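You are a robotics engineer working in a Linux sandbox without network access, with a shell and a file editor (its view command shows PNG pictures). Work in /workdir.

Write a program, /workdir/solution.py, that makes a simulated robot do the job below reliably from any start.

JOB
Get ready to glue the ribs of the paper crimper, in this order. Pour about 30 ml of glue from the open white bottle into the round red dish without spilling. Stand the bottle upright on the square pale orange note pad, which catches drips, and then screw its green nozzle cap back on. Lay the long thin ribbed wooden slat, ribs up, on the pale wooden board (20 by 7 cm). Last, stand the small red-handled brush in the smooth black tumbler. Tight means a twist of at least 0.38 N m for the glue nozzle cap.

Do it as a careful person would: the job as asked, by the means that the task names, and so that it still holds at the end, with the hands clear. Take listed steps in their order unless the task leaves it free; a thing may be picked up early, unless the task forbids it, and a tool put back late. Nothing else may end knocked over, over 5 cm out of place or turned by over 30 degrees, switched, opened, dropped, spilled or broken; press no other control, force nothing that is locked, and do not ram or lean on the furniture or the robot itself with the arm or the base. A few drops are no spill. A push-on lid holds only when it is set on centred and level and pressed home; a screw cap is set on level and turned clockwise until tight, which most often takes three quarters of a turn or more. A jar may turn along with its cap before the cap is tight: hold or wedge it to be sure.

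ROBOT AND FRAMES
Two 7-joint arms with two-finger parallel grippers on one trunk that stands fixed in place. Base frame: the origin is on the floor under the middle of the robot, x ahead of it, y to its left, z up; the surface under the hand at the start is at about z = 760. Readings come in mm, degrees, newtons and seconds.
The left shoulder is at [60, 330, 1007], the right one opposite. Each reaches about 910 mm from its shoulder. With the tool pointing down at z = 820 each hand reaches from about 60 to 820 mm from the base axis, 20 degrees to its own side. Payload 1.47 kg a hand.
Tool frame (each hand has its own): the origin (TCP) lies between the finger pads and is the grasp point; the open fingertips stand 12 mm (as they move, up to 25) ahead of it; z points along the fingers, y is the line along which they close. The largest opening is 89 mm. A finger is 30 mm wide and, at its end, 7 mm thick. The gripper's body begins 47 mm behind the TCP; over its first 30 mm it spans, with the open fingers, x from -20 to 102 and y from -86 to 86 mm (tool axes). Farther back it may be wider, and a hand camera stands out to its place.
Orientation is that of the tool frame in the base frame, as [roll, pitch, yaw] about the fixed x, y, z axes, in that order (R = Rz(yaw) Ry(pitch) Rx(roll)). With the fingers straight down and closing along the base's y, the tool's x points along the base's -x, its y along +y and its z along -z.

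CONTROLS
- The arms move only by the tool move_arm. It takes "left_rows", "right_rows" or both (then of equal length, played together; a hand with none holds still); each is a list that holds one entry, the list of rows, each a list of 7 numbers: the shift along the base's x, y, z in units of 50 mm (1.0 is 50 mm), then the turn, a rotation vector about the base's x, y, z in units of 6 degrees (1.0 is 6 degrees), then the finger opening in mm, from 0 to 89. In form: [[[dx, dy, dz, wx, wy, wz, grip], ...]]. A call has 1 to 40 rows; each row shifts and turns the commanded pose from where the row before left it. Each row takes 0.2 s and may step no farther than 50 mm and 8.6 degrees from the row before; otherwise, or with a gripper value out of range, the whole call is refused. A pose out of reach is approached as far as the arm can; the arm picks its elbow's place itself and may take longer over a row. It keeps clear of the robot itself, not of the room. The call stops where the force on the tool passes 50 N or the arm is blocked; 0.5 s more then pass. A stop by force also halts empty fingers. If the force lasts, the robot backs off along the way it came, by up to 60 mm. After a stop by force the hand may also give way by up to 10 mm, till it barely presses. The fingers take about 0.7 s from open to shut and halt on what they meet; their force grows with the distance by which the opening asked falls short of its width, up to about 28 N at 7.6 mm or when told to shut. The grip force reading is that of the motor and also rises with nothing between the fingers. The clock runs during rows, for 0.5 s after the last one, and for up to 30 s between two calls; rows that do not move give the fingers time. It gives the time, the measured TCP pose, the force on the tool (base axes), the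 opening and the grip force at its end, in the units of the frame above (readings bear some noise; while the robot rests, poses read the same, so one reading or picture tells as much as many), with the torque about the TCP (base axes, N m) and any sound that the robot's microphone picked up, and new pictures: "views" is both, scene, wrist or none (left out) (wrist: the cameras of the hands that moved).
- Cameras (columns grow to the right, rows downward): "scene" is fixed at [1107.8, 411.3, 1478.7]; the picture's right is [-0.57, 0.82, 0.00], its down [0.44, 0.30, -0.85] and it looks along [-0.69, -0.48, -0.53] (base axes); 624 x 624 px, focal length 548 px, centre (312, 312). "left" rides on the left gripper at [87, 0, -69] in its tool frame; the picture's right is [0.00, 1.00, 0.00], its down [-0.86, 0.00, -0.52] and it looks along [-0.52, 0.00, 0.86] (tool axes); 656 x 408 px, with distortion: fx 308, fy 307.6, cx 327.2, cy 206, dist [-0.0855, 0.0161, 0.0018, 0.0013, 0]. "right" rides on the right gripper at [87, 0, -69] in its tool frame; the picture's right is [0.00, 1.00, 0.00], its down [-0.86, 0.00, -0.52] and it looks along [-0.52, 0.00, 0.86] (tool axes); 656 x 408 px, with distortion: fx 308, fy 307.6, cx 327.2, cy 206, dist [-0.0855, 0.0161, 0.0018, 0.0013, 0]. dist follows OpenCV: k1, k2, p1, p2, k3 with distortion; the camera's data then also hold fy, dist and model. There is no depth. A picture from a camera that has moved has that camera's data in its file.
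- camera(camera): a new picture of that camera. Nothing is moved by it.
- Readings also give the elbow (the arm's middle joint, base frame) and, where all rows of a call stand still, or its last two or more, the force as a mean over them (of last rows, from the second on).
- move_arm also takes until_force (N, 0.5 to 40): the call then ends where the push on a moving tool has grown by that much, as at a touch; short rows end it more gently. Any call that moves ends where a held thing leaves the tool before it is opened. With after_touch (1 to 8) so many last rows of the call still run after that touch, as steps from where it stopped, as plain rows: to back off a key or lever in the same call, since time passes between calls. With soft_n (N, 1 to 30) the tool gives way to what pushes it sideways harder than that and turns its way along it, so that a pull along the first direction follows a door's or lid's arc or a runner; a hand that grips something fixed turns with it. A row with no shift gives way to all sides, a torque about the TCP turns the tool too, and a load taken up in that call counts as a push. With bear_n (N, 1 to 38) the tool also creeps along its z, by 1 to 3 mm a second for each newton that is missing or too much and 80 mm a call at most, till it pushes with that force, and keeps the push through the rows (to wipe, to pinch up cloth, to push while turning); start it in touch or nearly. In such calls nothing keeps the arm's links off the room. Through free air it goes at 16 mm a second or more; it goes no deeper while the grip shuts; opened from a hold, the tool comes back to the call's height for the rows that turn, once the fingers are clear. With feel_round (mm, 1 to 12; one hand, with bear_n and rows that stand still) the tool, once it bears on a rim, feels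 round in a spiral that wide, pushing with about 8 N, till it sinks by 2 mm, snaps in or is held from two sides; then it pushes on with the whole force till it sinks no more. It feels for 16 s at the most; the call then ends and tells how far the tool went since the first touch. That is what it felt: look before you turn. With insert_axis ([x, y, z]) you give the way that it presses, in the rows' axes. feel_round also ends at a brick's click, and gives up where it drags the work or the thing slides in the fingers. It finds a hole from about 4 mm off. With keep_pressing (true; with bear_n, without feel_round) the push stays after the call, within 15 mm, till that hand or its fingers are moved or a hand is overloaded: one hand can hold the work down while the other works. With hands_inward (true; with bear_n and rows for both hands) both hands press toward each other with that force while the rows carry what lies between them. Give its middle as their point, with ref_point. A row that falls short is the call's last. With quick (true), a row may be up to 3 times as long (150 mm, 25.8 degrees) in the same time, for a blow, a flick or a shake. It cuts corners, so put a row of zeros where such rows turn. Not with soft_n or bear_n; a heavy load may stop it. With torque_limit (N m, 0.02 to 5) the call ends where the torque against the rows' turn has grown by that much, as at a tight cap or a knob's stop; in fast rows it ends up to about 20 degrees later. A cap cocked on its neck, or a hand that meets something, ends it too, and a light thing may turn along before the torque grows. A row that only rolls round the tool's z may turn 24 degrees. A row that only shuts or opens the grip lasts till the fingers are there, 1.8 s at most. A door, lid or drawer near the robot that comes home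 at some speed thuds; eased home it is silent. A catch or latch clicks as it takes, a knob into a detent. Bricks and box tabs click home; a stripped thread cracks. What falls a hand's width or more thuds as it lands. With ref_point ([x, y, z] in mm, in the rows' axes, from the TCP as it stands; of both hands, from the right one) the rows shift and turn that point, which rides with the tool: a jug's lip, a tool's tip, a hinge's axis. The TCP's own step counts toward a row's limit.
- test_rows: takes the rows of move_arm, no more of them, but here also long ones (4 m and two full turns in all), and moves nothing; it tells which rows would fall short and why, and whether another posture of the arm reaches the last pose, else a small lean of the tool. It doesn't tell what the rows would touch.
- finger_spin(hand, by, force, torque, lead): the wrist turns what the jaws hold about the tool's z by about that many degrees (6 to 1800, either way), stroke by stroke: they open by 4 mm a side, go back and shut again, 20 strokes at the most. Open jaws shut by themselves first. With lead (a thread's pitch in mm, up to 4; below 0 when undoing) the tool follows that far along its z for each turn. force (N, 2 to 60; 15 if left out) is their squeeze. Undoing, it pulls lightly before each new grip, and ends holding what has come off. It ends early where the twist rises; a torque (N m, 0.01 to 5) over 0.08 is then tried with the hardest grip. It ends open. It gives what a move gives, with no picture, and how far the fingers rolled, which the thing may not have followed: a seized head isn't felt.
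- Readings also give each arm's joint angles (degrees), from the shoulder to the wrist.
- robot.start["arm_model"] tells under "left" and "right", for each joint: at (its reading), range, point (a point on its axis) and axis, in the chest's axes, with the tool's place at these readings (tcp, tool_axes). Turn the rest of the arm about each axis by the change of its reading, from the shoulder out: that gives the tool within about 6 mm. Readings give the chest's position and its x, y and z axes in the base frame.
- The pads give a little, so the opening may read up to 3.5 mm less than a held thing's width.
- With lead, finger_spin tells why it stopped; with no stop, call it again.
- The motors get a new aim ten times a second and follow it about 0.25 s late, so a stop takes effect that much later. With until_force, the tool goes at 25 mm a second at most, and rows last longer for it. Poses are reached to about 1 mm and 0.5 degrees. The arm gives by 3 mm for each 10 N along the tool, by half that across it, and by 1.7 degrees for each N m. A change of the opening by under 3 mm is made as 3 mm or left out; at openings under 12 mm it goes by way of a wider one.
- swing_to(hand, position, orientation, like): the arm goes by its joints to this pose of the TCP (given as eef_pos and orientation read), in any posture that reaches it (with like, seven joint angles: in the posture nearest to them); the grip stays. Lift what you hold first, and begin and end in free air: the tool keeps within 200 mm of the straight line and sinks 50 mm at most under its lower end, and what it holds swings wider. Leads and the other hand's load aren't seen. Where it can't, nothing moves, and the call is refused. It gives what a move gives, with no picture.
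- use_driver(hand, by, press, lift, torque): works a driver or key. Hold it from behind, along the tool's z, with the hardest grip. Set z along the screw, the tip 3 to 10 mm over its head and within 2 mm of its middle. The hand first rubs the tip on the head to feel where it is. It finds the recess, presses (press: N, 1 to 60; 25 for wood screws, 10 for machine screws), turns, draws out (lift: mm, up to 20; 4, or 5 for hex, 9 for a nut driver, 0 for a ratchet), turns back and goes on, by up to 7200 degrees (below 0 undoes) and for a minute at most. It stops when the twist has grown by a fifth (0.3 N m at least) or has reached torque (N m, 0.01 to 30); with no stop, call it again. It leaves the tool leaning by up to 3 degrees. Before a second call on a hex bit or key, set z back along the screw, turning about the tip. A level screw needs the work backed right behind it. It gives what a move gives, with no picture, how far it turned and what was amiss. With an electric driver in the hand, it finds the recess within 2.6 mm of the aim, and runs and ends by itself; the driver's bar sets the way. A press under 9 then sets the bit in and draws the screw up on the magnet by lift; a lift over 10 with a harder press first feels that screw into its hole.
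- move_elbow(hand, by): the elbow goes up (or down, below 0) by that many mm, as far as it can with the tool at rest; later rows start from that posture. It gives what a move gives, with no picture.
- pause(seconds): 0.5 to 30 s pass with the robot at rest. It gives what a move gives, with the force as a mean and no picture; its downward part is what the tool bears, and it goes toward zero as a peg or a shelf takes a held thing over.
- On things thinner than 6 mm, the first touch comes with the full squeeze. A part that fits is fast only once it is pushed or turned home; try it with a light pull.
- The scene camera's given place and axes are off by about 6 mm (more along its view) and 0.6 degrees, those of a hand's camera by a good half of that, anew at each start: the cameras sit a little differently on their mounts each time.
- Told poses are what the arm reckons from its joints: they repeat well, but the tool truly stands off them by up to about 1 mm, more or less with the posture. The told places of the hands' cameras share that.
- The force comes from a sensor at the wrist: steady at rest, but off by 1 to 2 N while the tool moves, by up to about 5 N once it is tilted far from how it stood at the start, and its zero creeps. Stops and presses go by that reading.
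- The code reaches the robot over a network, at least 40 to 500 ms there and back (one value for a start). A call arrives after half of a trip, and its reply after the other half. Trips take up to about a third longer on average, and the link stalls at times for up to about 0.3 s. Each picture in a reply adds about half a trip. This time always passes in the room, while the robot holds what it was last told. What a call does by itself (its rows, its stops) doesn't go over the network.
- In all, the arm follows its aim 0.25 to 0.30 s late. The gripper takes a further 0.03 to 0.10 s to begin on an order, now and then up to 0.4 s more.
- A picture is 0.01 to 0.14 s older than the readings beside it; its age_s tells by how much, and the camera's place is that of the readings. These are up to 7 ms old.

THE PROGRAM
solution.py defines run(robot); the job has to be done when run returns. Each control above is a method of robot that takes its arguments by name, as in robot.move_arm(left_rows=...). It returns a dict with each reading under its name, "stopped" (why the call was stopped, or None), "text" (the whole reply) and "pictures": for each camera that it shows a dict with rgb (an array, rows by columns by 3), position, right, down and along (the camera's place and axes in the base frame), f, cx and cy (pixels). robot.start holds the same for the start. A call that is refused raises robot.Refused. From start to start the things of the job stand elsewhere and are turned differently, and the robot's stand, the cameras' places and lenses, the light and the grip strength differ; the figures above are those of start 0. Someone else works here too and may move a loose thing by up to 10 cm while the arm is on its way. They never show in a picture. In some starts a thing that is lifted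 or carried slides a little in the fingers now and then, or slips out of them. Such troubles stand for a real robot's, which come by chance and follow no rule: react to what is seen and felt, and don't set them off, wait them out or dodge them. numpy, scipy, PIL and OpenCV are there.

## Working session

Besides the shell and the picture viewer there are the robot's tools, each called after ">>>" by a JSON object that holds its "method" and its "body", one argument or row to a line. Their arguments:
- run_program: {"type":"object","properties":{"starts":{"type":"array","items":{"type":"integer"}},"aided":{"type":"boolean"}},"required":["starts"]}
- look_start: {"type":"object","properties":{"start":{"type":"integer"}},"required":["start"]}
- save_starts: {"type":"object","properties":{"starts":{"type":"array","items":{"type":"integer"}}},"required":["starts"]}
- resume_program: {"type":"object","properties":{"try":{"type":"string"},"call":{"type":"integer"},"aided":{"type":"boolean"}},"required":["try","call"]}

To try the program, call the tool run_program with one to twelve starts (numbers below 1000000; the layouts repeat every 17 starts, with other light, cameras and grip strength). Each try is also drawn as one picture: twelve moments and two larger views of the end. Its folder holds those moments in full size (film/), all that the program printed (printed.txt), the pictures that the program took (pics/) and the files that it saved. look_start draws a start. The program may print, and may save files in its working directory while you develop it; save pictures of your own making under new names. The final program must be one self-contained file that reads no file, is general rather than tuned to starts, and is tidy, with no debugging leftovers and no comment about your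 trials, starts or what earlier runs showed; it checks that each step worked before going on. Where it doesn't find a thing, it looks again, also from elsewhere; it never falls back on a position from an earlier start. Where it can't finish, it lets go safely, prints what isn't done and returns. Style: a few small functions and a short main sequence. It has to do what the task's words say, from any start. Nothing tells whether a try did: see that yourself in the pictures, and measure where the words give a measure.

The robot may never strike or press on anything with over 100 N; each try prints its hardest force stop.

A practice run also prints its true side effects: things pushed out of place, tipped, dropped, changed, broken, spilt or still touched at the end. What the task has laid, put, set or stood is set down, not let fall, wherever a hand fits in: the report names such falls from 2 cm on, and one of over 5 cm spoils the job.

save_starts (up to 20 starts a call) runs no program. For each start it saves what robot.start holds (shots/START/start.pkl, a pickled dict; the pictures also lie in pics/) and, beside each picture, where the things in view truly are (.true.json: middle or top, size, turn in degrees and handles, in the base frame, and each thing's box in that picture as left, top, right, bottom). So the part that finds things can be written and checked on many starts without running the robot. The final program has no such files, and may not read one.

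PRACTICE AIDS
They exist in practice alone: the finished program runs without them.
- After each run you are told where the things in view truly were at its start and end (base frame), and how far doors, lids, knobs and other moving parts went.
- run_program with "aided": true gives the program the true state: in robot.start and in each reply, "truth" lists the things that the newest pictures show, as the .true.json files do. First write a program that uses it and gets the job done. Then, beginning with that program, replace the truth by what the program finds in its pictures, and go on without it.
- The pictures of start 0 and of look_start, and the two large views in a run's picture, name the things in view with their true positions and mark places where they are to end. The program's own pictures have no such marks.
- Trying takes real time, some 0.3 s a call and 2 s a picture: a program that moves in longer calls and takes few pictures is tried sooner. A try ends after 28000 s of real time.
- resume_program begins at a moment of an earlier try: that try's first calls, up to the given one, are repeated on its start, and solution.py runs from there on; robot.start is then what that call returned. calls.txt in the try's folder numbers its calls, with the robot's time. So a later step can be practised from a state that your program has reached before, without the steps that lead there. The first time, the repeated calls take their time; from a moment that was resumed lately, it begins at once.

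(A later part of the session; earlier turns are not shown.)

>>> {"method": "run_program", "body": {
  "starts": [102,103,104,105],
  "aided": true
}}

```text
start 102: the program ran to its end; ended at 1240 s after 581 calls; force stops 0; side effects: none; picture: runs/012_start102/film.png
truly, at the start (base frame, mm): white glue bottle middle [504.0, 28.0, 823.0], turned -41.0 degrees; glue dish middle [281.0, 25.0, 783.0], turned 44.0 degrees; sticky notes middle [420.0, 133.0, 765.0], turned 2.0 degrees; three-rib crimper slat middle [708.0, -301.0, 762.0], turned 87.0 degrees; scrap board middle [561.0, -150.0, 766.0], turned 101.0 degrees; glue brush middle [276.0, -163.0, 765.0], turned -72.0 degrees; black tumbler middle [413.0, 241.0, 823.0], turned 23.0 degrees; glue nozzle cap middle [410.0, -50.0, 783.0], turned 90.0 degrees; stapler arm middle [535.0, 272.0, 801.0], turned to -0.0 degrees (shut 0.0, open 9.0)
truly, at the end (base frame, mm): white glue bottle middle [423.0, 128.0, 833.0], turned -72.0 degrees; glue dish middle [281.0, 25.0, 783.0], turned 44.0 degrees; sticky notes middle [421.0, 133.0, 765.0], turned 2.0 degrees; three-rib crimper slat middle [707.0, -246.0, 762.0], turned 85.0 degrees; scrap board middle [561.0, -150.0, 766.0], turned 101.0 degrees; glue brush middle [276.0, -163.0, 765.0], turned -72.0 degrees; black tumbler middle [413.0, 241.0, 823.0], turned 23.0 degrees; glue stick cap middle [430.0, 480.0, 842.0], turned 90.0 degrees; glue stick middle [430.0, 480.0, 804.0], turned 90.0 degrees; bone folder middle [340.0, 530.0, 763.0], turned 90.0 degrees; finished prop bag middle [500.0, -600.0, 783.0]; yardstick middle [270.0, 650.0, 761.0], turned 90.0 degrees; spring clamp arm middle [382.0, 699.0, 773.0],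 turned to -0.0 degrees (shut 0.0, open 36.0); spring clamp middle [413.0, 695.0, 773.0], turned 90.0 degrees; stapler arm middle [535.0, 272.0, 801.0], turned to -0.0 degrees (shut 0.0, open 9.0); glue nozzle cap middle [423.0, 128.0, 907.0], turned -162.0 degrees
truly, parts that move: stapler arm turns from 0 (shut) to 9 (open) degrees: -0 at the start, -0 to -0 on the way, -0 at the end; binder clip handle turns from 0 (shut) to 42 (open) degrees: -0 at the start, -0 to -0 on the way, -0 at the end; binder clip handle turns from 0 (shut) to 42 (open) degrees: -0 at the start, -0 to -0 on the way, -0 at the end; binder clip handle turns from 0 (shut) to 42 (open) degrees: -0 at the start, -0 to -0 on the way, -0 at the end; spring clamp arm turns from 0 (shut) to 36 (open) degrees: -0 at the start, -0 to -0 on the way, -0 at the end; left glasses arm turns from 0 (shut) to 72 (open) degrees: 0 at the start, 0 to 0 on the way, 0 at the end
by as much as was asked; the 
[538 t=1157.6] lay_slat/take/seize/jaws right [706.0, -277.3, 788.7] [-179.9, -0.3, 85.6] F [-0.2, 0.1, 3.6] T [-0.08, -0.04, 0.03] w 0.0 
Beginning again: the fingers did not close on the slat.
[560 t=1194.3] find pad score 0.56/199 [421.0, 133.0, 760.0] 3.0 err [0.3, -0.2, 0.0] yaw 1 tilt 0/0
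[560 t=1194.3] find board score 0.78/236 [562.0, -150.0, 760.0] -260.0 err [0.8, -0.2, 0.0] yaw -1 tilt 0/0
[560 t=1194.3] find dish score 0.59/107 [282.0, 25.0, 760.0] 0.0 err [1.2, -0.3, 0.0] yaw 0 tilt 0/0
[560 t=1194.3] find tumbler score 0.71/69 [413.0, 241.0, 760.0] 0.0 err [-0.1, 0.0, -0.5] yaw -0 tilt 0/0
[560 t=1194.3] find bottle score 0.42/296 [423.0, 127.0, 770.0] -251.0 err [0.3, -1.2, 0.0] yaw 1 tilt 0/0
[560 t=1194.3] find cap score 0.73/87 [423.0, 128.0, 884.0] 0.0 err [0.2, 0.2, 0.0] yaw -0 tilt 0/0
[560 t=1194.3] find slat score 0.14/373 [525.0, -169.0, 772.0] -259.0 err [-183.1, 77.1, 12.5] yaw 16 tilt 0/0
[560 t=1194.3] find slat score 0.61/248 [708.0, -246.0, 760.0] 85.0 err [0.1, -0.0, 0.5] yaw 0 tilt 0/0
[560 t=1194.3] find brush score 0.76/83 [276.0, -162.0, 760.0] -72.0 err [0.0, 1.0, 0.0] yaw -0 tilt 0/0
[560 t=1194.3] survey bottle score 0.37/297 moved [1.1, 0.1, 0.0] [0.0, 0.0, 0.0] err [-0.2, -0.3, 0.0] yaw 2 tilt 0/0
[560 t=1194.3] lay_slat/take/swing plan 0.7 right {'side': 0, 'along': -30, 'lean': 0, 'end': 180, 'slide': 0, 'height': 50} [8.0, 39.0, -6.0, 55.0, 4.0, 86.0, -82.0]
[562 t=1209.4] lay_slat/take/seize/watch slat score 0.61/57 moved [-1.0, -0.2, 0.0] [0.0, 0.0, 0.0] err [0.2, -1.1, 0.5] yaw 0 tilt 0/0
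[564 t=1212.4] lay_slat/take/seize/watch slat score 0.68/55 moved [0.7, 1.1, 0.0] [0.0, 0.0, 0.0] err [-0.8, -0.3, 0.5] yaw 0 tilt 0/0
[566 t=1214.5] lay_slat/take/seize/watch slat score 0.66/55 moved [-1.5, -0.4, 0.0] [0.0, 0.0, 0.0] err [-0.5, -1.7, 0.5] yaw 0 tilt 0/0
[568 t=1216.7] lay_slat/take/seize/watch slat score 0.61/55 moved [-0.4, 0.2, 0.0] [0.0, 0.0, 0.0] err [-0.7, -2.1, 0.5] yaw 0 tilt 0/0
[571 t=1222.7] lay_slat/take/seize/touch_down/move right [704.8, -278.2, 784.4] [-180.0, 0.1, 85.6] F [-0.6, -0.2, 0.9] T [-0.03, -0.12, 0.05] w 35.6 stopped in row 8 (right hand): the force on the tool changed by as much as was asked; the 
[573 t=1225.6] lay_slat/take/seize/jaws right [705.2, -278.1, 788.6] [179.8, 0.1, 85.1] F [-0.3, -0.3, 3.7] T [0.01, -0.09, 0.04] w 0.0 
Beginning again: the fingers did not close on the slat.
Not done: lay the slat on the board; stand the brush in the tumbler

start 103: the program ran to its end; ended at 1109 s after 580 calls; force stops 0; side effects: none; picture: runs/012_start103/film.png
truly, at the start (base frame, mm): white glue bottle middle [512.0, 51.0, 823.0], turned -71.0 degrees; glue dish middle [390.0, 359.0, 783.0], turned -168.0 degrees; sticky notes middle [358.0, 28.0, 765.0], turned 13.0 degrees; three-rib crimper slat middle [626.0, -251.0, 762.0], turned -100.0 degrees; scrap board middle [460.0, -284.0, 766.0], turned 17.0 degrees; glue brush middle [282.0, -240.0, 765.0], turned 78.0 degrees; black tumbler middle [716.0, 84.0, 823.0], turned 50.0 degrees; glue nozzle cap middle [410.0, -50.0, 783.0], turned 90.0 degrees; stapler arm middle [535.0, 272.0, 801.0], turned to -0.0 degrees (shut 0.0, open 9.0)
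truly, at the end (base frame, mm): white glue bottle middle [361.0, 27.0, 833.0], turned -23.0 degrees; glue dish middle [390.0, 359.0, 783.0], turned -168.0 degrees; sticky notes middle [358.0, 28.0, 765.0], turned 13.0 degrees; three-rib crimper slat middle [605.0, -246.0, 762.0], turned -97.0 degrees; scrap board middle [460.0, -284.0, 766.0], turned 17.0 degrees; glue brush middle [282.0, -240.0, 765.0], turned 78.0 degrees; black tumbler middle [716.0, 84.0, 823.0], turned 50.0 degrees; glue stick cap middle [430.0, 480.0, 842.0], turned 90.0 degrees; glue stick middle [430.0, 480.0, 804.0], turned 90.0 degrees; bone folder middle [340.0, 530.0, 763.0], turned 90.0 degrees; finished prop bag middle [500.0, -600.0, 783.0]; yardstick middle [270.0, 650.0, 761.0], turned 90.0 degrees; spring clamp arm middle [382.0, 699.0, 773.0], turned to -0.0 degrees (shut 0.0, open 36.0); spring clamp middle [413.0, 695.0, 773.0], turned 90.0 degrees; stapler arm middle [535.0, 272.0, 801.0], turned to -0.0 degrees (shut 0.0, open 9.0); stapler middle [535.0, 270.0, 776.0], turned 98.0 degrees
truly, parts that move: stapler arm turns from 0 (shut) to 9 (open) degrees: -0 at the start, -0 to -0 on the way, -0 at the end; binder clip handle turns from 0 (shut) to 42 (open) degrees: -0 at the start, -0 to -0 on the way, -0 at the end; binder clip handle turns from 0 (shut) to 42 (open) degrees: -0 at the start, -0 to -0 on the way, -0 at the end; left glasses arm turns from 0 (shut) to 72 (open) degrees: 0 at the start, 0 to 0 on the way, 0 at the end; binder clip handle turns from 0 (shut) to 42 (open) degrees: -0 at the start, -0 to -0 on the way, -0 at the end; spring clamp arm turns from 0 (shut) to 36 (open) degrees: -0 at the start, -0 to -0 on the way, -0 at the end
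 82.5] F [0.0, -0.1, 3.9] T [0.04, 0.1, 0.0] w 0.0 
Beginning again: the fingers did not close on the slat.
[559 t=1064.2] find pad score 0.46/120 [357.0, 27.0, 760.0] 12.0 err [-0.6, -1.0, 0.0] yaw -1 tilt 0/0
[559 t=1064.2] find board score 0.51/154 [459.0, -284.0, 760.0] 18.0 err [-1.4, 0.2, -0.0] yaw 1 tilt 0/0
[559 t=1064.2] find dish score 0.68/121 [389.0, 359.0, 760.0] 0.0 err [-1.0, 0.3, -0.0] yaw -0 tilt 0/0
[559 t=1064.2] find tumbler score 0.68/64 [715.0, 85.0, 760.0] 0.0 err [-0.7, 1.0, -0.5] yaw 0 tilt 0/0
[559 t=1064.2] find bottle score 0.36/220 [359.0, 28.0, 770.0] -25.0 err [-1.6, 1.3, 0.0] yaw -2 tilt 0/0
[559 t=1064.2] find bottle score 0.27/124 [759.0, -203.0, 760.0] 12.0 err [397.9, -229.8, -10.0] yaw 35 tilt 0/0
[559 t=1064.2] find cap score 0.69/64 [360.0, 28.0, 884.0] 0.0 err [-0.7, 1.3, 0.0] yaw 0 tilt 0/0
[559 t=1064.2] find slat score 0.21/248 [433.0, -258.0, 772.0] 17.0 err [-173.3, -11.9, 12.5] yaw -65 tilt 0/0
[559 t=1064.2] find slat score 0.71/335 [604.0, -245.0, 760.0] 82.0 err [-1.8, 0.8, 0.5] yaw 0 tilt 0/0
[559 t=1064.2] find brush score 0.76/84 [279.0, -242.0, 760.0] 78.0 err [-2.5, -1.8, 0.0] yaw 0 tilt 0/0
[559 t=1064.2] survey bottle score 0.32/219 moved [-0.1, 0.1, 0.0] [0.0, 0.0, -3.0] err [-1.7, 1.2, 0.0] yaw 1 tilt 0/0
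[559 t=1064.2] lay_slat/take/swing plan 0.5 right {'side': 0, 'along': -10, 'lean': 0, 'end': 0, 'slide': 0, 'height': 100} [22.0, 14.0, -16.0, 92.0, 4.0, 74.0, -77.0]
[561 t=1082.8] lay_slat/take/seize/watch slat score 0.70/63 moved [0.7, 0.2, 0.0] [0.0, 0.0, -0.0] err [-1.9, 1.6, 0.5] yaw 0 tilt 0/0
[563 t=1085.3] lay_slat/take/seize/watch slat score 0.73/63 moved [-2.0, -0.7, 0.0] [0.0, 0.0, -0.0] err [-1.4, -0.5, 0.5] yaw 0 tilt 0/0
[565 t=1087.1] lay_slat/take/seize/watch slat score 0.73/61 moved [-1.3, -0.1, 0.0] [0.0, 0.0, 0.0] err [-1.5, -1.8, 0.5] yaw 0 tilt 0/0
[567 t=1088.9] lay_slat/take/seize/watch slat score 0.73/61 moved [-1.3, -0.4, 0.0] [0.0, 0.0, -0.0] err [-1.2, -3.1, 0.5] yaw 0 tilt 0/0
[570 t=1094.2] lay_slat/take/seize/touch_down/move right [604.1, -259.2, 785.1] [-179.8, -0.2, 82.4] F [-0.2, 0.0, 1.1] T [0.04, 0.04, 0.01] w 35.6 stopped in row 7 (right hand): the force on the tool changed by as much as was asked; the 
[572 t=1096.8] lay_slat/take/seize/jaws right [605.0, -259.1, 789.3] [-179.9, -0.3, 82.4] F [0.3, -0.2, 3.8] T [0.02, 0.08, -0.01] w 0.0 
Beginning again: the fingers did not close on the slat.
Not done: lay the slat on the board; stand the brush in the tumbler

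start 104: the program ran to its end; ended at 936 s after 581 calls; force stops 0; side effects: none; picture: runs/012_start104/film.png
truly, at the start (base frame, mm): white glue bottle middle [696.0, 71.0, 823.0], turned 165.0 degrees; glue dish middle [310.0, 55.0, 783.0], turned -45.0 degrees; sticky notes middle [356.0, -150.0, 765.0], turned -145.0 degrees; three-rib crimper slat middle [642.0, -54.0, 762.0], turned 169.0 degrees; scrap board middle [602.0, -236.0, 766.0], turned 78.0 degrees; glue brush middle [409.0, -345.0, 765.0], turned 140.0 degrees; black tumbler middle [510.0, 76.0, 823.0], turned 175.0 degrees; glue stick cap middle [480.0, 480.0, 842.0], turned 90.0 degrees; spring clamp middle [463.0, 695.0, 773.0], turned 90.0 degrees; spring clamp arm middle [432.0, 699.0, 773.0], turned to -0.0 degrees (shut 0.0, open 36.0); glue stick middle [480.0, 480.0, 804.0], turned 90.0 degrees; bone folder middle [390.0, 530.0, 763.0], turned 90.0 degrees; yardstick middle [320.0, 650.0, 761.0], turned 90.0 degrees; glue nozzle cap middle [460.0, -50.0, 783.0], turned 90.0 degrees; spare slat middle [555.0, 820.0, 762.0], turned 91.0 degrees; spring clamp middle [462.0, 865.0, 773.0], turned 90.0 degrees
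truly, at the end (base frame, mm): white glue bottle middle [356.0, -152.0, 833.0], turned 149.0 degrees; glue dish middle [310.0, 55.0, 783.0], turned -45.0 degrees; sticky notes middle [356.0, -150.0, 765.0], turned -145.0 degrees; three-rib crimper slat middle [644.0, -55.0, 762.0], turned 169.0 degrees; scrap board middle [602.0, -236.0, 766.0], turned 78.0 degrees; glue brush middle [409.0, -345.0, 765.0], turned 140.0 degrees; black tumbler middle [510.0, 76.0, 823.0], turned 175.0 degrees; glue stick cap middle [480.0, 480.0, 842.0], turned 90.0 degrees; glue stick middle [480.0, 480.0, 804.0], turned 90.0 degrees; bone folder middle [390.0, 530.0, 763.0], turned 90.0 degrees; yardstick middle [320.0, 650.0, 761.0], turned 90.0 degrees; spring clamp arm middle [432.0, 699.0, 773.0], turned to -0.0 degrees (shut 0.0, open 36.0); finished prop bag middle [550.0, -600.0, 783.0]; glue nozzle cap middle [356.0, -152.0, 907.0], turned -162.0 degrees; spring clamp middle [463.0, 695.0, 773.0], turned 90.0 degrees
truly, parts that move: spring clamp arm turns from 0 (shut) to 36 (open) degrees: -0 at the start, -0 to -0 on the way, -0 at the end; stapler arm turns from 0 (shut) to 9 (open) degrees: -0 at the start, -0 to -0 on the way, -0 at the end; binder clip handle turns from 0 (shut) to 42 (open) degrees: -0 at the start, -0 to -0 on the way, -0 at the end; binder clip handle turns from 0 (shut) to 42 (open) degrees: -0 at the start, -0 to -0 on the way, -0 at the end; binder clip handle turns from 0 (shut) to 42 (open) degrees: -0 at the start, -0 to -0 on the way, -0 at the end; left glasses arm turns from 0 (shut) to 72 (open) degrees: 0 at the start, 0 to 0 on the way, 0 at the end
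anged by as much as was asked; the 
[538 t= 868.8] lay_slat/take/seize/jaws right [644.2, -55.9, 788.6] [180.0, -0.1, -10.7] F [0.2, 0.8, 3.8] T [-0.13, 0.0, 0.01] w 0.0 
Beginning again: the fingers did not close on the slat.
[560 t= 895.4] find pad score 0.55/133 [356.0, -150.0, 760.0] 35.0 err [-0.4, 0.3, 0.0] yaw -0 tilt 0/0
[560 t= 895.4] find board score 0.74/209 [601.0, -236.0, 760.0] 78.0 err [-0.5, 0.3, 0.0] yaw -0 tilt 0/0
[560 t= 895.4] find dish score 0.63/164 [310.0, 56.0, 760.0] 0.0 err [0.4, 0.7, 0.0] yaw 0 tilt 0/0
[560 t= 895.4] find tumbler score 0.77/110 [510.0, 77.0, 760.0] 0.0 err [-0.3, 1.0, -0.5] yaw -0 tilt 0/0
[560 t= 895.4] find bottle score 0.44/142 [356.0, -148.0, 770.0] -207.0 err [-0.3, 3.5, 0.0] yaw 4 tilt 0/0
[560 t= 895.4] find cap score 0.50/34 [356.0, -151.0, 884.0] 0.0 err [-0.1, 1.1, 0.0] yaw -0 tilt 0/0
[560 t= 895.4] find slat score 0.17/340 [573.0, -240.0, 772.0] 78.0 err [-71.1, -184.5, 12.5] yaw 89 tilt 0/0
[560 t= 895.4] find slat score 0.65/357 [645.0, -56.0, 760.0] -191.0 err [0.5, 0.2, 0.5] yaw 0 tilt 0/0
[560 t= 895.4] find brush score 0.71/66 [410.0, -346.0, 760.0] -220.0 err [0.7, -0.7, 0.0] yaw 0 tilt 0/0
[560 t= 895.4] survey bottle score 0.36/140 moved [0.1, 0.1, 0.0] [0.0, 0.0, -2.0] err [-0.5, 3.5, 0.0] yaw 2 tilt 0/0
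[560 t= 895.4] lay_slat/take/swing plan 0.5 right {'side': 180, 'along': -10, 'lean': 0, 'end': 0, 'slide': 0, 'height': 50} [8.0, 39.0, 32.0, 60.0, -19.0, 86.0, 46.0]
[562 t= 914.6] lay_slat/take/seize/watch slat score 0.66/63 moved [0.8, 0.6, 0.0] [0.0, 0.0, 0.0] err [-0.4, -0.2, 0.5] yaw 0 tilt 0/0
[564 t= 916.4] lay_slat/take/seize/watch slat score 0.73/63 moved [0.2, 0.2, 0.0] [0.0, 0.0, -0.0] err [-0.6, -0.4, 0.5] yaw 0 tilt 0/0
[566 t= 917.6] lay_slat/take/seize/watch slat score 0.73/63 moved [1.2, -0.3, 0.0] [0.0, 0.0, 0.0] err [-1.7, 0.1, 0.5] yaw 0 tilt 0/0
[568 t= 919.3] lay_slat/take/seize/watch slat score 0.72/61 moved [-0.2, -0.1, 0.0] [0.0, 0.0, 0.0] err [-1.5, 0.2, 0.5] yaw 0 tilt 0/0
[571 t= 923.9] lay_slat/take/seize/touch_down/move right [632.6, -53.5, 784.5] [180.0, 0.0, -10.8] F [-0.1, 0.7, 0.6] T [-0.14, 0.01, 0.0] w 35.5 stopped in row 7 (right hand): the force on the tool changed by as much as was asked; the 
[573 t= 926.1] lay_slat/take/seize/jaws right [633.0, -52.8, 788.8] [-179.9, -0.1, -10.8] F [0.2, 0.9, 3.7] T [-0.12, 0.02, 0.01] w 0.0 
Beginning again: the fingers did not close on the slat.
Not done: lay the slat on the board; stand the brush in the tumbler

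start 105: the program ran to its end; ended at 766 s after 428 calls; force stops 0; side effects: scrap board was pushed out of place; picture: runs/012_start105/film.png
truly, at the start (base frame, mm): white glue bottle middle [763.0, 146.0, 823.0], turned -82.0 degrees; glue dish middle [456.0, 304.0, 783.0], turned -159.0 degrees; sticky notes middle [455.0, 165.0, 765.0], turned -6.0 degrees; three-rib crimper slat middle [731.0, -294.0, 762.0], turned -100.0 degrees; scrap board middle [610.0, -298.0, 766.0], turned 89.0 degrees; glue brush middle [519.0, -258.0, 765.0], turned 106.0 degrees; black tumbler middle [586.0, -121.0, 823.0], turned 169.0 degrees; glue stick cap middle [480.0, 430.0, 842.0], turned 90.0 degrees; spring clamp arm middle [432.0, 649.0, 773.0], turned to -0.0 degrees (shut 0.0, open 36.0); yardstick middle [320.0, 600.0, 761.0], turned 90.0 degrees; spring clamp middle [463.0, 645.0, 773.0], turned 90.0 degrees; glue stick middle [480.0, 430.0, 804.0], turned 90.0 degrees; bone folder middle [390.0, 480.0, 763.0], turned 90.0 degrees; spring clamp arm middle [432.0, 819.0, 773.0], turned to -0.0 degrees (shut 0.0, open 36.0); spring clamp middle [462.0, 815.0, 773.0], turned 90.0 degrees; glue nozzle cap middle [460.0, -100.0, 783.0], turned 90.0 degrees
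truly, at the end (base frame, mm): white glue bottle middle [457.0, 171.0, 833.0], turned -127.0 degrees; glue dish middle [456.0, 304.0, 783.0], turned -159.0 degrees; sticky notes middle [455.0, 166.0, 765.0], turned -6.0 degrees; three-rib crimper slat middle [687.0, -370.0, 772.0], turned -174.0 degrees; scrap board middle [610.0, -362.0, 766.0], turned 91.0 degrees; glue brush middle [519.0, -258.0, 765.0], turned 106.0 degrees; black tumbler middle [586.0, -121.0, 823.0], turned 169.0 degrees; glue stick cap middle [480.0, 430.0, 842.0], turned 90.0 degrees; glue stick middle [480.0, 430.0, 804.0], turned 90.0 degrees; bone folder middle [390.0, 480.0, 763.0], turned 90.0 degrees; yardstick middle [320.0, 600.0, 761.0], turned 90.0 degrees; spring clamp arm middle [432.0, 649.0, 773.0], turned to -0.0 degrees (shut 0.0, open 36.0); spring clamp middle [463.0, 645.0, 773.0], turned 90.0 degrees; glue nozzle cap middle [457.0, 171.0, 907.0], turned -169.0 degrees; finished prop bag middle [550.0, -650.0, 783.0]
truly, parts that move: spring clamp arm turns from 0 (shut) to 36 (open) degrees: -0 at the start, -0 to -0 on the way, -0 at the end; spring clamp arm turns from 0 (shut) to 36 (open) degrees: -0 at the start, -0 to -0 on the way, -0 at the end; stapler arm turns from 0 (shut) to 9 (open) degrees: -0 at the start, -0 to -0 on the way, -0 at the end; binder clip handle turns from 0 (shut) to 42 (open) degrees: -0 at the start, -0 to -0 on the way, -0 at the end; binder clip handle turns from 0 (shut) to 42 (open) degrees: -0 at the start, -0 to -0 on the way, -0 at the end; left glasses arm turns from 0 (shut) to 72 (open) degrees: 0 at the start, 0 to 0 on the way, 0 at the end; binder clip handle turns from 0 (shut) to 42 (open) degrees: -0 at the start, -0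 to -0 on the way, -0 at the end; spring clamp arm turns from 0 (shut) to 36 (open) degrees: -0 at the start, -0 to -0 on the way, -0 at the end
5] find cap score 0.69/84 [457.0, 171.0, 884.0] 0.0 err [-0.1, 0.2, 0.0] yaw -0 tilt 0/0
[396 t= 696.5] find slat score 0.13/169 [655.0, -392.0, 772.0] 8.0 err [-31.9, -22.3, 2.5] yaw 2 tilt 0/177
[396 t= 696.5] find slat score 0.14/159 [663.0, -361.0, 760.0] 7.0 err [-23.6, 9.3, -9.5] yaw 1 tilt 0/177
[396 t= 696.5] find brush score 0.75/117 [519.0, -258.0, 760.0] -254.0 err [0.1, 0.3, -0.0] yaw 0 tilt 0/0
[396 t= 696.5] survey bottle score 0.39/290 moved [0.3, 0.3, 0.0] [0.0, 0.0, 1.0] err [-1.2, 1.0, 0.0] yaw -1 tilt 0/0
[396 t= 696.5] lay_slat/take/swing plan 3.6 right {'side': 0, 'along': -50, 'lean': -6, 'end': 0, 'slide': 0, 'height': 100} [-7.0, 43.0, 5.0, 49.0, 2.0, 88.0, -83.0]
[398 t= 712.9] lay_slat/take/seize/watch slat score 0.02/55 moved [10.9, -1.9, 0.0] [0.0, 0.0, 2.0] err [47.6, 87.1, -9.5] yaw 76 tilt 0/177
Beginning again: the slat is not where it was.
[419 t= 736.6] find pad score 0.68/174 [456.0, 168.0, 760.0] 84.0 err [0.8, 2.0, -0.0] yaw 0 tilt 0/0
[419 t= 736.6] find board score 0.62/116 [610.0, -362.0, 760.0] -270.0 err [0.2, 0.0, -0.0] yaw -1 tilt 0/0
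[419 t= 736.6] find dish score 0.67/198 [456.0, 306.0, 760.0] 0.0 err [-0.3, 2.0, 0.0] yaw -0 tilt 0/0
[419 t= 736.6] find tumbler score 0.76/94 [586.0, -118.0, 760.0] 0.0 err [-0.2, 2.6, -0.5] yaw -0 tilt 0/0
[419 t= 736.6] find bottle score 0.40/285 [456.0, 171.0, 770.0] 44.0 err [-1.2, -0.4, 0.0] yaw -9 tilt 0/0
[419 t= 736.6] find bottle score 0.26/93 [247.0, -126.0, 760.0] 52.0 err [-210.0, -296.7, -10.0] yaw -1 tilt 0/0
[419 t= 736.6] find cap score 0.69/98 [456.0, 171.0, 884.0] 0.0 err [-0.7, -0.2, 0.0] yaw -0 tilt 0/0
[419 t= 736.6] find slat score 0.17/134 [662.0, -353.0, 772.0] 8.0 err [-25.0, 16.5, 2.5] yaw 2 tilt 0/177
[419 t= 736.6] find slat score 0.16/159 [841.0, 155.0, 760.0] -259.0 err [153.9, 525.1, -9.5] yaw -85 tilt 0/177
[419 t= 736.6] find brush score 0.75/124 [520.0, -258.0, 760.0] -254.0 err [0.9, 0.1, -0.0] yaw 0 tilt 0/0
[419 t= 736.6] survey bottle score 0.28/286 moved [-0.1, -0.3, 0.0] [0.0, 0.0, -3.0] err [-1.0, 0.7, 0.0] yaw -4 tilt 0/0
[419 t= 736.6] lay_slat/take/swing plan 3.6 right {'side': 180, 'along': 40, 'lean': 6, 'end': 180, 'slide': 0, 'height': 50} [-1.0, 43.0, -5.0, 48.0, 9.0, 88.0, 95.0]
[421 t= 757.6] lay_slat/take/seize/watch slat score -0.02/74 moved [1.7, -0.0, 0.0] [0.0, 0.0, 0.0] err [44.3, 78.3, -9.5] yaw 75 tilt 0/177
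Beginning again: the slat is not where it was.
Not done: lay the slat on the board; stand the brush in the tumbler
```

```bash
cd /workdir; grep -v " find \|survey bottle" runs/012_start102/printed.txt | sed -n '1,75p' | cut -c1-220; grep -h "slat" runs/006_start22/printed.txt runs/005_start12/printed.txt | cut -c1-200 | head -20; grep -n -B3 -A12 "slat" runs/006_start22/solution.py | grep -n -i "until_force\|jaws\|raised\|grip" | tail -20
```

```text
[ 14 t=  26.3] stand_bottle/take/swing plan 0.6 right {'side': 0, 'skew': -10, 'pitch': 25, 'spout': -150, 'stand': 100} [152.0, -71.0, -100.0, 67.0, -4.0, 92.0, -92.0]
[ 16 t=  59.7] stand_bottle/take/seize/watch bottle score 0.49/80 moved [0.0, -0.1, 0.0] [0.0, 0.0, 1.0] err [0.0, 0.2, 0.0] yaw 2 tilt 0/0
[ 18 t=  62.8] stand_bottle/take/seize/watch bottle score 0.61/75 moved [0.5, 0.1, 0.0] [0.0, 0.0, -0.0] err [-0.5, 0.4, 0.0] yaw 2 tilt 0/0
[ 20 t=  65.1] stand_bottle/take/seize/watch bottle score 0.58/72 moved [-0.6, -0.1, 0.0] [0.0, 0.0, -1.0] err [0.0, 0.1, 0.0] yaw 0 tilt 0/0
[ 22 t=  67.1] stand_bottle/take/seize/watch bottle score 0.58/66 moved [-0.4, -0.6, 0.0] [0.0, 0.0, 1.0] err [0.7, 0.3, 0.0] yaw 1 tilt 0/0
[ 24 t=  71.6] stand_bottle/take/seize/jaws right [503.5, 28.8, 816.0] [-179.8, -65.1, 130.3] F [-1.9, -1.7, 0.5] T [0.06, -0.16, -0.32] w 39.1 
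[ 26 t=  74.1] stand_bottle/take/regard bottle score 0.38/65 moved [3.3, 0.0, 0.4] [-0.0, -2.0, -0.0] err [-0.2, 0.8, 0.8] yaw -9 tilt 2/0
[ 27 t=  77.8] stand_bottle/stand_by/swing plan 2.5 left {'heading': -40, 'pitch': 50, 'distance': 610} [-62.0, -72.0, -39.0, 152.0, 33.0, 119.0, -96.0]
[ 29 t=  81.5] stand_bottle/watch pad score 0.54/40 moved [-0.4, -0.4, 0.0] [0.0, 0.0, -0.0] err [0.1, -0.4, 0.0] yaw 0 tilt 0/0
[ 30 t=  81.5] stand_bottle/regard bottle score 0.40/65 moved [2.5, 0.0, 0.6] [-0.0, -1.0, -0.0] err [0.2, 1.9, 1.3] yaw -9 tilt 1/2
[ 32 t=  89.0] stand_bottle/touch_down/move right [420.0, 131.2, 827.3] [179.7, -62.1, 100.8] F [-1.9, -1.4, 0.9] T [0.06, -0.14, -0.27] w 39.1 stopped in row 7 (right hand): the force on the tool changed by as much as w
[ 33 t=  89.0] stand_bottle/watch pad score 0.34/40 moved [2.7, 1.0, 0.0] [0.0, 0.0, 1.0] err [2.8, 0.7, 0.0] yaw 1 tilt 0/0
[ 36 t=  93.4] stand_bottle/watch bottle score 0.51/73 moved [-3.7, 0.9, 0.0] [0.0, 0.0, -1.0] err [-0.7, 1.1, 0.0] yaw -11 tilt 0/0
[ 40 t= 103.3] screw_cap/plan_holds plan 6.7 left {'side': 0, 'skew': -5, 'pitch': 18} [-94.0, -80.0, 92.0, 51.0, 10.0, 128.0, 98.0]
[ 40 t= 103.3] screw_cap/plan_holds plan 3.0 right {'side': 180} [93.0, 33.0, -58.0, 80.0, 28.0, 82.0, -104.0]
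[ 40 t= 103.3] screw_cap/plan_holds plan 1.0 right {'side': 0, 'skew': 10, 'pitch': 15} [82.0, 44.0, -82.0, 117.0, 104.0, 118.0, -129.0]
[ 40 t= 103.3] screw_cap/plan_holds plan 0.6 left {'side': 0} [-49.0, -35.0, 63.0, 121.0, 32.0, 79.0, -24.0]
[ 40 t= 103.3] screw_cap/take/swing plan 0.2 left {'heading': -90} [-73.0, -18.0, 112.0, 100.0, 17.0, 74.0, -55.0]
[ 42 t= 109.5] screw_cap/take/seize/watch cap score 0.52/32 moved [-1.0, 1.7, 0.0] [0.0, 0.0, -0.0] err [-0.7, 1.4, 0.0] yaw -0 tilt 0/0
[ 44 t= 113.1] screw_cap/take/seize/watch cap score 0.52/34 moved [0.3, -0.3, 0.0] [0.0, 0.0, -1.0] err [-0.4, 1.1, 0.0] yaw -0 tilt 0/0
[ 46 t= 115.4] screw_cap/take/seize/watch cap score 0.52/34 moved [0.2, -0.2, 0.0] [0.0, 0.0, -0.0] err [-0.2, 1.0, 0.0] yaw -0 tilt 0/0
[ 48 t= 117.5] screw_cap/take/seize/watch cap score 0.53/34 moved [0.1, 0.2, 0.0] [0.0, 0.0, 1.0] err [-0.1, 1.1, 0.0] yaw 0 tilt 0/0
[ 50 t= 121.6] screw_cap/take/seize/jaws left [409.3, -49.0, 786.7] [-179.9, 0.0, -90.1] F [-0.2, 0.0, -0.2] T [0.0, -0.02, 0.0] w 29.2 
[ 52 t= 125.2] screw_cap/take/regard cap score 0.46/35 moved [0.5, 0.0, -0.2] [-0.0, 1.0, -0.0] err [0.9, 0.3, -0.3] yaw -0 tilt 1/0
[ 53 t= 128.9] screw_cap/plan_holds plan 0.3 right {'side': 0, 'skew': 0, 'pitch': 15} [70.0, 6.0, -52.0, 129.0, 88.0, 77.0, -131.0]
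[ 53 t= 128.9] screw_cap/plan_holds plan 0.5 left {'side': 0} [-55.0, -42.0, 65.0, 120.0, 38.0, 83.0, -39.0]
[ 55 t= 132.8] screw_cap/seize/watch bottle score 0.40/86 moved [-0.2, 0.1, 0.0] [0.0, 0.0, 2.0] err [-0.8, 0.9, 0.0] yaw -9 tilt 0/0
[ 57 t= 135.8] screw_cap/seize/watch bottle score 0.57/71 moved [-0.3, -1.4, 0.0] [0.0, 0.0, 1.0] err [0.6, 0.9, 0.0] yaw -8 tilt 0/0
[ 59 t= 138.1] screw_cap/seize/watch bottle score 0.56/69 moved [0.3, 0.2, 0.0] [0.0, 0.0, 0.0] err [0.4, 1.2, 0.0] yaw -8 tilt 0/0
[ 61 t= 140.2] screw_cap/seize/watch bottle score 0.52/66 moved [-0.3, 0.7, 0.0] [0.0, 0.0, -0.0] err [-0.3, 0.8, 0.0] yaw -8 tilt 0/0
[ 63 t= 144.1] screw_cap/seize/jaws right [423.7, 118.9, 822.0] [179.9, -74.9, 101.8] F [-1.8, -1.7, 0.4] T [0.0, -0.11, -0.32] w 39.6 
[ 64 t= 144.1] screw_cap/watch bottle score 0.52/48 moved [-0.4, -0.7, 0.0] [0.0, 0.0, 1.0] err [-0.5, 0.5, 0.0] yaw -7 tilt 0/0
[ 64 t= 144.1] screw_cap/swing plan 0.7 left {'side': 0} [-57.0, -45.0, 65.0, 120.0, 40.0, 85.0, -38.0]
[ 68 t= 149.5] screw_cap/set_cap_on/sight_cap bottle score 0.50/48 moved [-0.2, 0.0, 0.0] [0.0, 0.0, 0.0] err [-0.5, 0.3, 0.0] yaw -7 tilt 0/0
[ 68 t= 149.5] screw_cap/set_cap_on/sight_cap bottle score 0.57/32 moved [-1.2, -0.2, 0.0] [0.0, 0.0, 0.0] err [-0.1, -0.7, 0.0] yaw -7 tilt 0/0
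[ 68 t= 149.5] screw_cap/set_cap_on/sight_cap/regard cap score 0.47/35 moved [-0.7, 0.0, 0.1] [-0.0, 1.0, 0.0] err [0.3, 0.0, -0.3] yaw -0 tilt 1/1
[ 71 t= 152.6] screw_cap/set_cap_on/sight_cap bottle score 0.45/48 moved [-0.2, -0.2, 0.0] [0.0, 0.0, 0.0] err [-0.3, 0.1, 0.0] yaw -7 tilt 0/0
[ 71 t= 152.6] screw_cap/set_cap_on/sight_cap bottle score 0.56/32 moved [-1.0, -0.3, 0.0] [0.0, 0.0, 0.0] err [0.0, -0.7, 0.0] yaw -7 tilt 0/0
[ 71 t= 152.6] screw_cap/set_cap_on/sight_cap/regard cap score 0.54/45 moved [0.6, -0.0, 0.8] [-0.0, 0.0, -0.0] err [0.8, -0.5, 0.9] yaw 0 tilt 0/2
[ 74 t= 155.5] screw_cap/set_cap_on/sight_cap bottle score 0.40/48 moved [0.1, -0.1, 0.0] [0.0, 0.0, 0.0] err [-0.2, 0.3, 0.0] yaw -7 tilt 0/0
[ 74 t= 155.5] screw_cap/set_cap_on/sight_cap bottle score 0.56/32 moved [0.2, 0.5, 0.0] [0.0, 0.0, 0.0] err [-0.8, 0.3, 0.0] yaw -7 tilt 0/0
[ 74 t= 155.5] screw_cap/set_cap_on/sight_cap/regard cap score 0.57/47 moved [-0.6, 0.0, -0.9] [-0.0, 0.0, -0.0] err [0.3, 0.3, -0.1] yaw 0 tilt 0/2
[ 76 t= 160.1] screw_cap/set_cap_on/move left [420.7, 128.7, 923.0] [-179.8, -2.5, -78.3] F [-0.2, 0.3, 0.4] T [-0.03, 0.0, 0.01] w 29.2 stopped in row 3 (left hand): the force on the tool changed by as much as was asked
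[ 77 t= 166.1] screw_cap/set_cap_on/move left [418.9, 128.6, 909.9] [-179.6, -2.2, -78.4] F [-0.2, 0.3, 1.0] T [0.0, -0.01, -0.01] w 29.2 stopped in row 1 (left hand): it sank and bears again, or is held from two sides; 
[ 80 t= 171.7] screw_cap/tighten/stroke/jaws left [422.6, 127.9, 912.5] [180.0, 0.1, -33.3] F [1.1, 0.4, 2.4] T [-0.01, -0.04, -0.01] w 29.2 
[ 81 t= 176.3] screw_cap/tighten/stroke/move left [421.9, 127.8, 911.4] [179.8, 0.1, -123.3] F [-1.2, 0.5, 5.2] T [0.03, 0.01, 0.02] w 29.2 
[ 84 t= 183.1] screw_cap/tighten/stroke/jaws left [422.5, 128.4, 910.3] [-179.9, -0.2, -33.3] F [-0.2, -0.1, 0.0] T [-0.04, 0.01, -0.01] w 29.2 
[ 85 t= 187.7] screw_cap/tighten/stroke/move left [422.8, 127.7, 909.2] [179.8, 0.0, -123.3] F [-2.3, 1.4, 5.2] T [-0.06, 0.07, 0.02] w 29.2 
[ 88 t= 194.9] screw_cap/tighten/stroke/jaws left [421.5, 128.3, 910.3] [-179.7, 0.0, -33.3] F [0.1, 1.7, 2.4] T [-0.02, 0.0, 0.0] w 29.2 
[ 89 t= 199.5] screw_cap/tighten/stroke/move left [422.0, 128.2, 909.4] [-179.9, 0.2, -113.9] F [0.2, 0.6, 0.4] T [-0.03, 0.0, -0.16] w 29.2 stopped in row 17 (left hand): the torque grew by the amount asked; the command
[ 92 t= 205.9] screw_cap/tighten/stroke/jaws left [422.2, 127.8, 911.1] [-179.9, 0.2, -33.5] F [-0.5, -0.2, 0.0] T [-0.08, 0.01, 0.0] w 29.2 
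[ 93 t= 207.5] screw_cap/tighten/stroke/move left [422.7, 128.3, 911.1] [179.8, 0.2, -35.7] F [-0.8, 0.5, 0.6] T [-0.03, 0.02, -0.17] w 29.2 stopped in row 3 (left hand): the torque grew by the amount asked; the commande
[101 t= 220.8] screw_cap/watch bottle score 0.50/70 moved [0.6, -0.9, 0.0] [0.0, 0.0, 1.0] err [-0.4, 1.0, 0.0] yaw -4 tilt 0/0
[102 t= 220.8] screw_cap/watch cap score 0.37/28 moved [1.6, -0.0, 0.0] [0.0, 0.0, -0.0] err [-1.5, 1.8, 0.0] yaw -0 tilt 0/0
[105 t= 229.0] lay_slat/take/swing plan 0.6 right {'side': 0, 'along': -20, 'lean': 0, 'end': 0, 'slide': 0, 'height': 50} [13.0, 41.0, -24.0, 55.0, 15.0, 87.0, -93.0]
[107 t= 233.3] lay_slat/take/seize/watch slat score 0.61/59 moved [1.1, 0.0, 0.0] [0.0, 0.0, -0.0] err [0.3, 0.5, 0.5] yaw -0 tilt 0/0
[109 t= 236.2] lay_slat/take/seize/watch slat score 0.68/57 moved [0.1, 0.3, 0.0] [0.0, 0.0, 0.0] err [0.0, 0.6, 0.5] yaw -0 tilt 0/0
[111 t= 238.5] lay_slat/take/seize/watch slat score 0.67/57 moved [-1.7, 0.0, 0.0] [0.0, 0.0, -0.0] err [-0.1, -1.1, 0.5] yaw -0 tilt 0/0
[113 t= 241.2] lay_slat/take/seize/watch slat score 0.62/55 moved [1.9, -0.3, 0.0] [0.0, 0.0, -0.0] err [0.3, 0.8, 0.5] yaw -1 tilt 0/0
[116 t= 247.7] lay_slat/take/seize/touch_down/move right [706.5, -320.2, 784.5] [-180.0, -0.3, 86.6] F [-0.4, 0.1, 0.5] T [-0.05, -0.03, 0.01] w 35.6 stopped in row 7 (right hand): the force on the tool changed by as muc
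[118 t= 250.6] lay_slat/take/seize/jaws right [707.0, -320.3, 788.7] [179.8, -0.2, 86.6] F [0.0, 0.0, 3.0] T [-0.06, -0.02, 0.0] w 0.0 
Beginning again: the fingers did not close on the slat.
[140 t= 288.8] lay_slat/take/swing plan 0.6 right {'side': 180, 'along': 20, 'lean': 0, 'end': 180, 'slide': 0, 'height': 50} [5.0, 39.0, -8.0, 55.0, 5.0, 86.0, 92.0]
[142 t= 318.4] lay_slat/take/seize/watch slat score 0.63/71 moved [0.3, 1.2, 0.0] [0.0, 0.0, -0.0] err [-1.1, -0.2, 0.5] yaw 0 tilt 0/0
[144 t= 321.3] lay_slat/take/seize/watch slat score 0.73/69 moved [1.3, -1.1, 0.0] [0.0, 0.0, 0.0] err [0.0, 1.0, 0.5] yaw 0 tilt 0/0
[146 t= 323.5] lay_slat/take/seize/watch slat score 0.74/69 moved [1.3, 0.0, 0.0] [0.0, 0.0, -0.0] err [0.1, 2.4, 0.5] yaw 0 tilt 0/0
[148 t= 325.7] lay_slat/take/seize/watch slat score 0.59/69 moved [9.5, 9.8, 0.0] [0.0, 0.0, 0.0] err [-2.1, -42.5, 0.5] yaw 0 tilt 0/0
[151 t= 331.6] lay_slat/take/seize/touch_down/move right [697.8, -308.5, 784.5] [180.0, -0.1, -93.6] F [-0.2, 0.5, 0.4] T [-0.09, -0.05, 0.01] w 36.1 stopped in row 7 (right hand): the force on the tool changed by as muc
[153 t= 334.5] lay_slat/take/seize/jaws right [698.5, -307.9, 788.6] [180.0, 0.1, -93.6] F [0.1, -0.1, 3.7] T [-0.03, -0.03, 0.01] w 0.0 
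Beginning again: the fingers did not close on the slat.
[175 t= 373.1] lay_slat/take/swing plan 0.6 right {'side': 180, 'along': 20, 'lean': 0, 'end': 180, 'slide': 0, 'height': 50} [24.0, 42.0, -35.0, 56.0, 23.0, 88.0, 90.0]
[177 t= 398.4] lay_slat/take/seize/watch slat score 0.64/71 moved [-0.3, 0.6, 0.0] [0.0, 0.0, -0.0] err [-0.4, -1.8, 0.5] yaw -0 tilt 0/0
[179 t= 401.1] lay_slat/take/seize/watch slat score 0.74/69 moved [1.1, -0.3, 0.0] [0.0, 0.0, 0.0] err [-0.0, -0.7, 0.5] yaw -0 tilt 0/0
[181 t= 403.4] lay_slat/take/seize/watch slat score 0.73/67 moved [0.5, -0.2, 0.0] [0.0, 0.0, 0.0] err [0.2, -0.2, 0.5] yaw 0 tilt 0/0
[183 t= 405.6] lay_slat/take/seize/watch slat score 0.71/67 moved [-1.1, 0.0, 0.0] [0.0, 0.0, 0.0] err [0.1, -1.3, 0.5] yaw 0 tilt 0/0
{'name': 'three-rib crimper slat', 'centre': [702.0, 38.0, 907.0], 'size': [292.0, 20.0, 5.0], 'yaw': 90.0, 'tilt': 1, 'foot_top_z': [903.0, 910.0]}
{'name': 'three-rib crimper slat', 'centre': [527.0, -140.0, 905.0], 'size': [292.0, 20.0, 5.0], 'yaw': 85.0, 'tilt': 1, 'foot_top_z': [901.0, 909.0]}
{'name': 'three-rib crimper slat', 'centre': [526.0, -141.0, 774.0], 'size': [292.0, 20.0, 5.0], 'yaw': 85.0, 'tilt': 0, 'foot_top_z': [772.0, 777.0]} {'name': 'scrap board', 'centre': [527.0, -140.0,
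52:500-    bot.jaws(capper,50); bot.shift(capper,100*UP); snap(bot,holder,'capped'); snap(bot,capper,'capped'); park(bot,capper)
53:501-    bot.jaws(holder,OPEN); p,R=bot.pose(holder); bot.move(holder,*approach(p,R,90)[1::-1]); snap(bot,holder,'capped far'); print(TRUTH['cap'],TRUTH['bottle']); park(bot,holder)
58:506:    bot.grip[h]=OPEN; snap(bot,h,'slat hover'); bot.move(h,poses[1]); snap(bot,h,'slat pre'); bot.grip[h]=36
60:508-    bot.shift(h,-16*UP,step=2,until_force=3); show('touch',bot,h)
61:509:    bot.shift(h,1.5*UP); show('backed',bot,h); bot.jaws(h,0); show('grip',bot,h); snap(bot,h,'slat grip')
65:513-    bot.move(h,(at_height(poses[5][0],low+18),poses[5][1]),step=25); bot.shift(h,-14*UP,step=2,until_force=2); show('down',bot,h); print(low)
66:514:    bot.jaws(h,40); bot.move(h,*poses[6:]); bot.jaws(h,OPEN); snap(bot,h,'slat laid'); print(TRUTH['slat'],TRUTH['board']); park(bot,h)
70:518-    snap(bot,h,'brush hover'); bot.move(h,poses[1]); snap(bot,h,'brush pre'); bot.grip[h]=36
72:520-    bot.shift(h,-16*UP,step=2,until_force=3); show('touch',bot,h)
73:521-    bot.shift(h,2.5*UP); bot.jaws(h,0); show('grip',bot,h); snap(bot,h,'brush grip')
76:524-    bot.move(h,(poses[5][0]+20*UP,poses[5][1]),step=25); snap(bot,h,'brush in'); bot.shift(h,-28*UP,step=2,until_force=2); show('down',bot,h); snap(bot,'scene','brush in'); print(TRUTH['brush'])
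77:525-    bot.jaws(h,50); bot.move(h,*poses[6:]); bot.jaws(h,OPEN); snap(bot,h,'brush stood'); print(TRUTH['brush'],TRUTH['tumbler']); park(bot,h)
87:535-                try: bot.jaws(h,60); bot.shift(h,UP*(HOVER-bot.pose(h)[0][2]).clip(0)); bot.jaws(h,OPEN); park(bot,h)
```

```bash
cd /workdir && grep -h "lay_slat\|Beginning" runs/012_start105/printed.txt | sed -n '1,42p' | cut -c1-220
```

```text
[105 t= 188.6] lay_slat/take/swing plan 5.3 right {'side': 0, 'along': -30, 'lean': -6, 'end': 180, 'slide': 10, 'height': 50} [3.0, 45.0, -13.0, 46.0, 15.0, 90.0, -86.0]
[107 t= 192.5] lay_slat/take/seize/watch slat score 0.72/63 moved [1.1, 0.7, 0.0] [0.0, 0.0, -0.0] err [0.3, 2.0, 0.5] yaw 0 tilt 0/0
[109 t= 195.2] lay_slat/take/seize/watch slat score 0.72/55 moved [-2.0, -0.1, 0.0] [0.0, 0.0, 0.0] err [0.1, 0.1, 0.5] yaw 0 tilt 0/0
[111 t= 196.6] lay_slat/take/seize/watch slat score 0.71/55 moved [0.6, 0.1, 0.0] [0.0, 0.0, 0.0] err [0.1, 0.7, 0.5] yaw 0 tilt 0/0
[113 t= 197.9] lay_slat/take/seize/watch slat score 0.72/55 moved [0.0, 0.2, 0.0] [0.0, 0.0, -0.0] err [-0.0, 0.7, 0.5] yaw 0 tilt 0/0
[116 t= 202.1] lay_slat/take/seize/touch_down/move right [725.9, -323.1, 785.8] [179.7, -6.1, 80.2] F [-0.3, -0.2, 1.0] T [0.02, 0.0, -0.01] w 35.8 stopped in row 6 (right hand): the force on the tool changed by as much 
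[118 t= 204.0] lay_slat/take/seize/jaws right [725.8, -323.2, 788.2] [179.7, -6.1, 80.2] F [-0.2, -0.2, 0.0] T [0.03, -0.03, -0.01] w 19.2 
[120 t= 205.0] lay_slat/take/regard slat score 0.61/52 moved [1.9, -0.0, 0.3] [0.0, -0.0, -0.0] err [0.3, 2.1, 1.0] yaw 0 tilt 0/0
[121 t= 208.6] lay_slat/move right [654.5, -293.9, 838.4] [180.0, -6.0, -26.8] F [-0.2, -0.2, 0.0] T [0.01, -0.01, 0.01] w 0.0 stopped in row 14 (right hand): the held thing left the tool; the commanded pose is now th
Beginning again: the right hand has lost what it held.
[143 t= 236.3] lay_slat/take/swing plan 3.9 right {'side': 0, 'along': -50, 'lean': -6, 'end': 0, 'slide': 0, 'height': 150} [-15.0, 44.0, 23.0, 49.0, -10.0, 88.0, -78.0]
[145 t= 253.7] lay_slat/take/seize/watch slat score 0.01/55 moved [9.5, 1.5, 0.0] [0.0, 0.0, 0.0] err [44.1, 86.3, -9.5] yaw 75 tilt 0/177
Beginning again: the slat is not where it was.
[166 t= 278.7] lay_slat/take/swing plan 3.5 right {'side': 180, 'along': 50, 'lean': 6, 'end': 180, 'slide': 0, 'height': 50} [-10.0, 43.0, 11.0, 49.0, -2.0, 88.0, 98.0]
[168 t= 299.5] lay_slat/take/seize/watch slat score -0.03/74 moved [-0.9, 1.4, 0.0] [0.0, 0.0, 1.0] err [42.4, 76.1, -9.5] yaw 75 tilt 0/177
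Beginning again: the slat is not where it was.
[189 t= 325.0] lay_slat/take/swing plan 3.5 right {'side': 0, 'along': -50, 'lean': -6, 'end': 180, 'slide': 0, 'height': 50} [-6.0, 43.0, 3.0, 49.0, 4.0, 88.0, -84.0]
[191 t= 343.2] lay_slat/take/seize/watch slat score 0.01/55 moved [9.8, 1.6, 0.0] [0.0, 0.0, 1.0] err [44.0, 86.6, -9.5] yaw 76 tilt 0/177
Beginning again: the slat is not where it was.
[212 t= 368.3] lay_slat/take/swing plan 3.4 right {'side': 0, 'along': -50, 'lean': -6, 'end': 0, 'slide': 0, 'height': 50} [-11.0, 43.0, 15.0, 49.0, -4.0, 88.0, -81.0]
[214 t= 385.4] lay_slat/take/seize/watch slat score 0.02/55 moved [10.2, -1.1, 0.0] [0.0, 0.0, -0.0] err [46.8, 86.6, -9.5] yaw 74 tilt 0/177
Beginning again: the slat is not where it was.
[235 t= 412.1] lay_slat/take/swing plan 3.5 right {'side': 180, 'along': 50, 'lean': 6, 'end': 180, 'slide': 0, 'height': 50} [-11.0, 43.0, 14.0, 49.0, -4.0, 88.0, 99.0]
[237 t= 432.8] lay_slat/take/seize/watch slat score -0.02/74 moved [-1.7, 4.4, 0.0] [0.0, 0.0, -0.0] err [39.4, 75.8, -9.5] yaw 74 tilt 0/177
Beginning again: the slat is not where it was.
[258 t= 458.7] lay_slat/take/swing plan 3.6 right {'side': 0, 'along': -50, 'lean': -6, 'end': 0, 'slide': 0, 'height': 50} [2.0, 43.0, -13.0, 48.0, 15.0, 89.0, -88.0]
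[260 t= 474.1] lay_slat/take/seize/watch slat score 0.02/55 moved [10.6, -3.4, 0.0] [0.0, 0.0, 1.0] err [49.1, 86.6, -9.5] yaw 75 tilt 0/177
Beginning again: the slat is not where it was.
[281 t= 498.3] lay_slat/take/swing plan 3.5 right {'side': 0, 'along': -60, 'lean': -6, 'end': 0, 'slide': 0, 'height': 50} [-6.0, 43.0, 2.0, 49.0, 4.0, 88.0, -85.0]
[283 t= 512.9] lay_slat/take/seize/watch slat score 0.02/51 moved [9.1, 1.8, 0.0] [0.0, 0.0, 1.0] err [43.7, 86.0, -9.5] yaw 75 tilt 0/177
Beginning again: the slat is not where it was.
[304 t= 538.1] lay_slat/take/swing plan 3.5 right {'side': 0, 'along': -40, 'lean': -6, 'end': 180, 'slide': 0, 'height': 50} [-5.0, 43.0, 4.0, 48.0, 3.0, 88.0, -83.0]
[306 t= 552.8] lay_slat/take/seize/watch slat score 0.01/55 moved [10.1, -0.3, 0.0] [0.0, 0.0, 0.0] err [45.9, 86.6, -9.5] yaw 74 tilt 0/177
Beginning again: the slat is not where it was.
[327 t= 578.0] lay_slat/take/swing plan 3.5 right {'side': 180, 'along': 50, 'lean': 6, 'end': 180, 'slide': 0, 'height': 50} [-5.0, 43.0, 2.0, 49.0, 5.0, 88.0, 96.0]
[329 t= 594.9] lay_slat/take/seize/watch slat score -0.02/74 moved [-1.3, 2.5, 0.0] [0.0, 0.0, -1.0] err [41.2, 75.8, -9.5] yaw 73 tilt 0/177
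Beginning again: the slat is not where it was.
[350 t= 620.8] lay_slat/take/swing plan 3.5 right {'side': 0, 'along': -50, 'lean': -6, 'end': 180, 'slide': 0, 'height': 50} [-9.0, 43.0, 9.0, 49.0, -0.0, 88.0, -82.0]
[352 t= 635.9] lay_slat/take/seize/watch slat score 0.01/55 moved [9.7, 0.7, 0.0] [0.0, 0.0, 0.0] err [44.9, 86.4, -9.5] yaw 75 tilt 0/177
Beginning again: the slat is not where it was.
[373 t= 659.0] lay_slat/take/swing plan 3.5 right {'side': 0, 'along': -50, 'lean': -6, 'end': 0, 'slide': 0, 'height': 50} [-8.0, 43.0, 8.0, 49.0, 0.0, 88.0, -82.0]
[375 t= 673.9] lay_slat/take/seize/watch slat score 0.02/55 moved [11.5, -3.4, 0.0] [0.0, 0.0, 1.0] err [49.2, 87.5, -9.5] yaw 75 tilt 0/177
```

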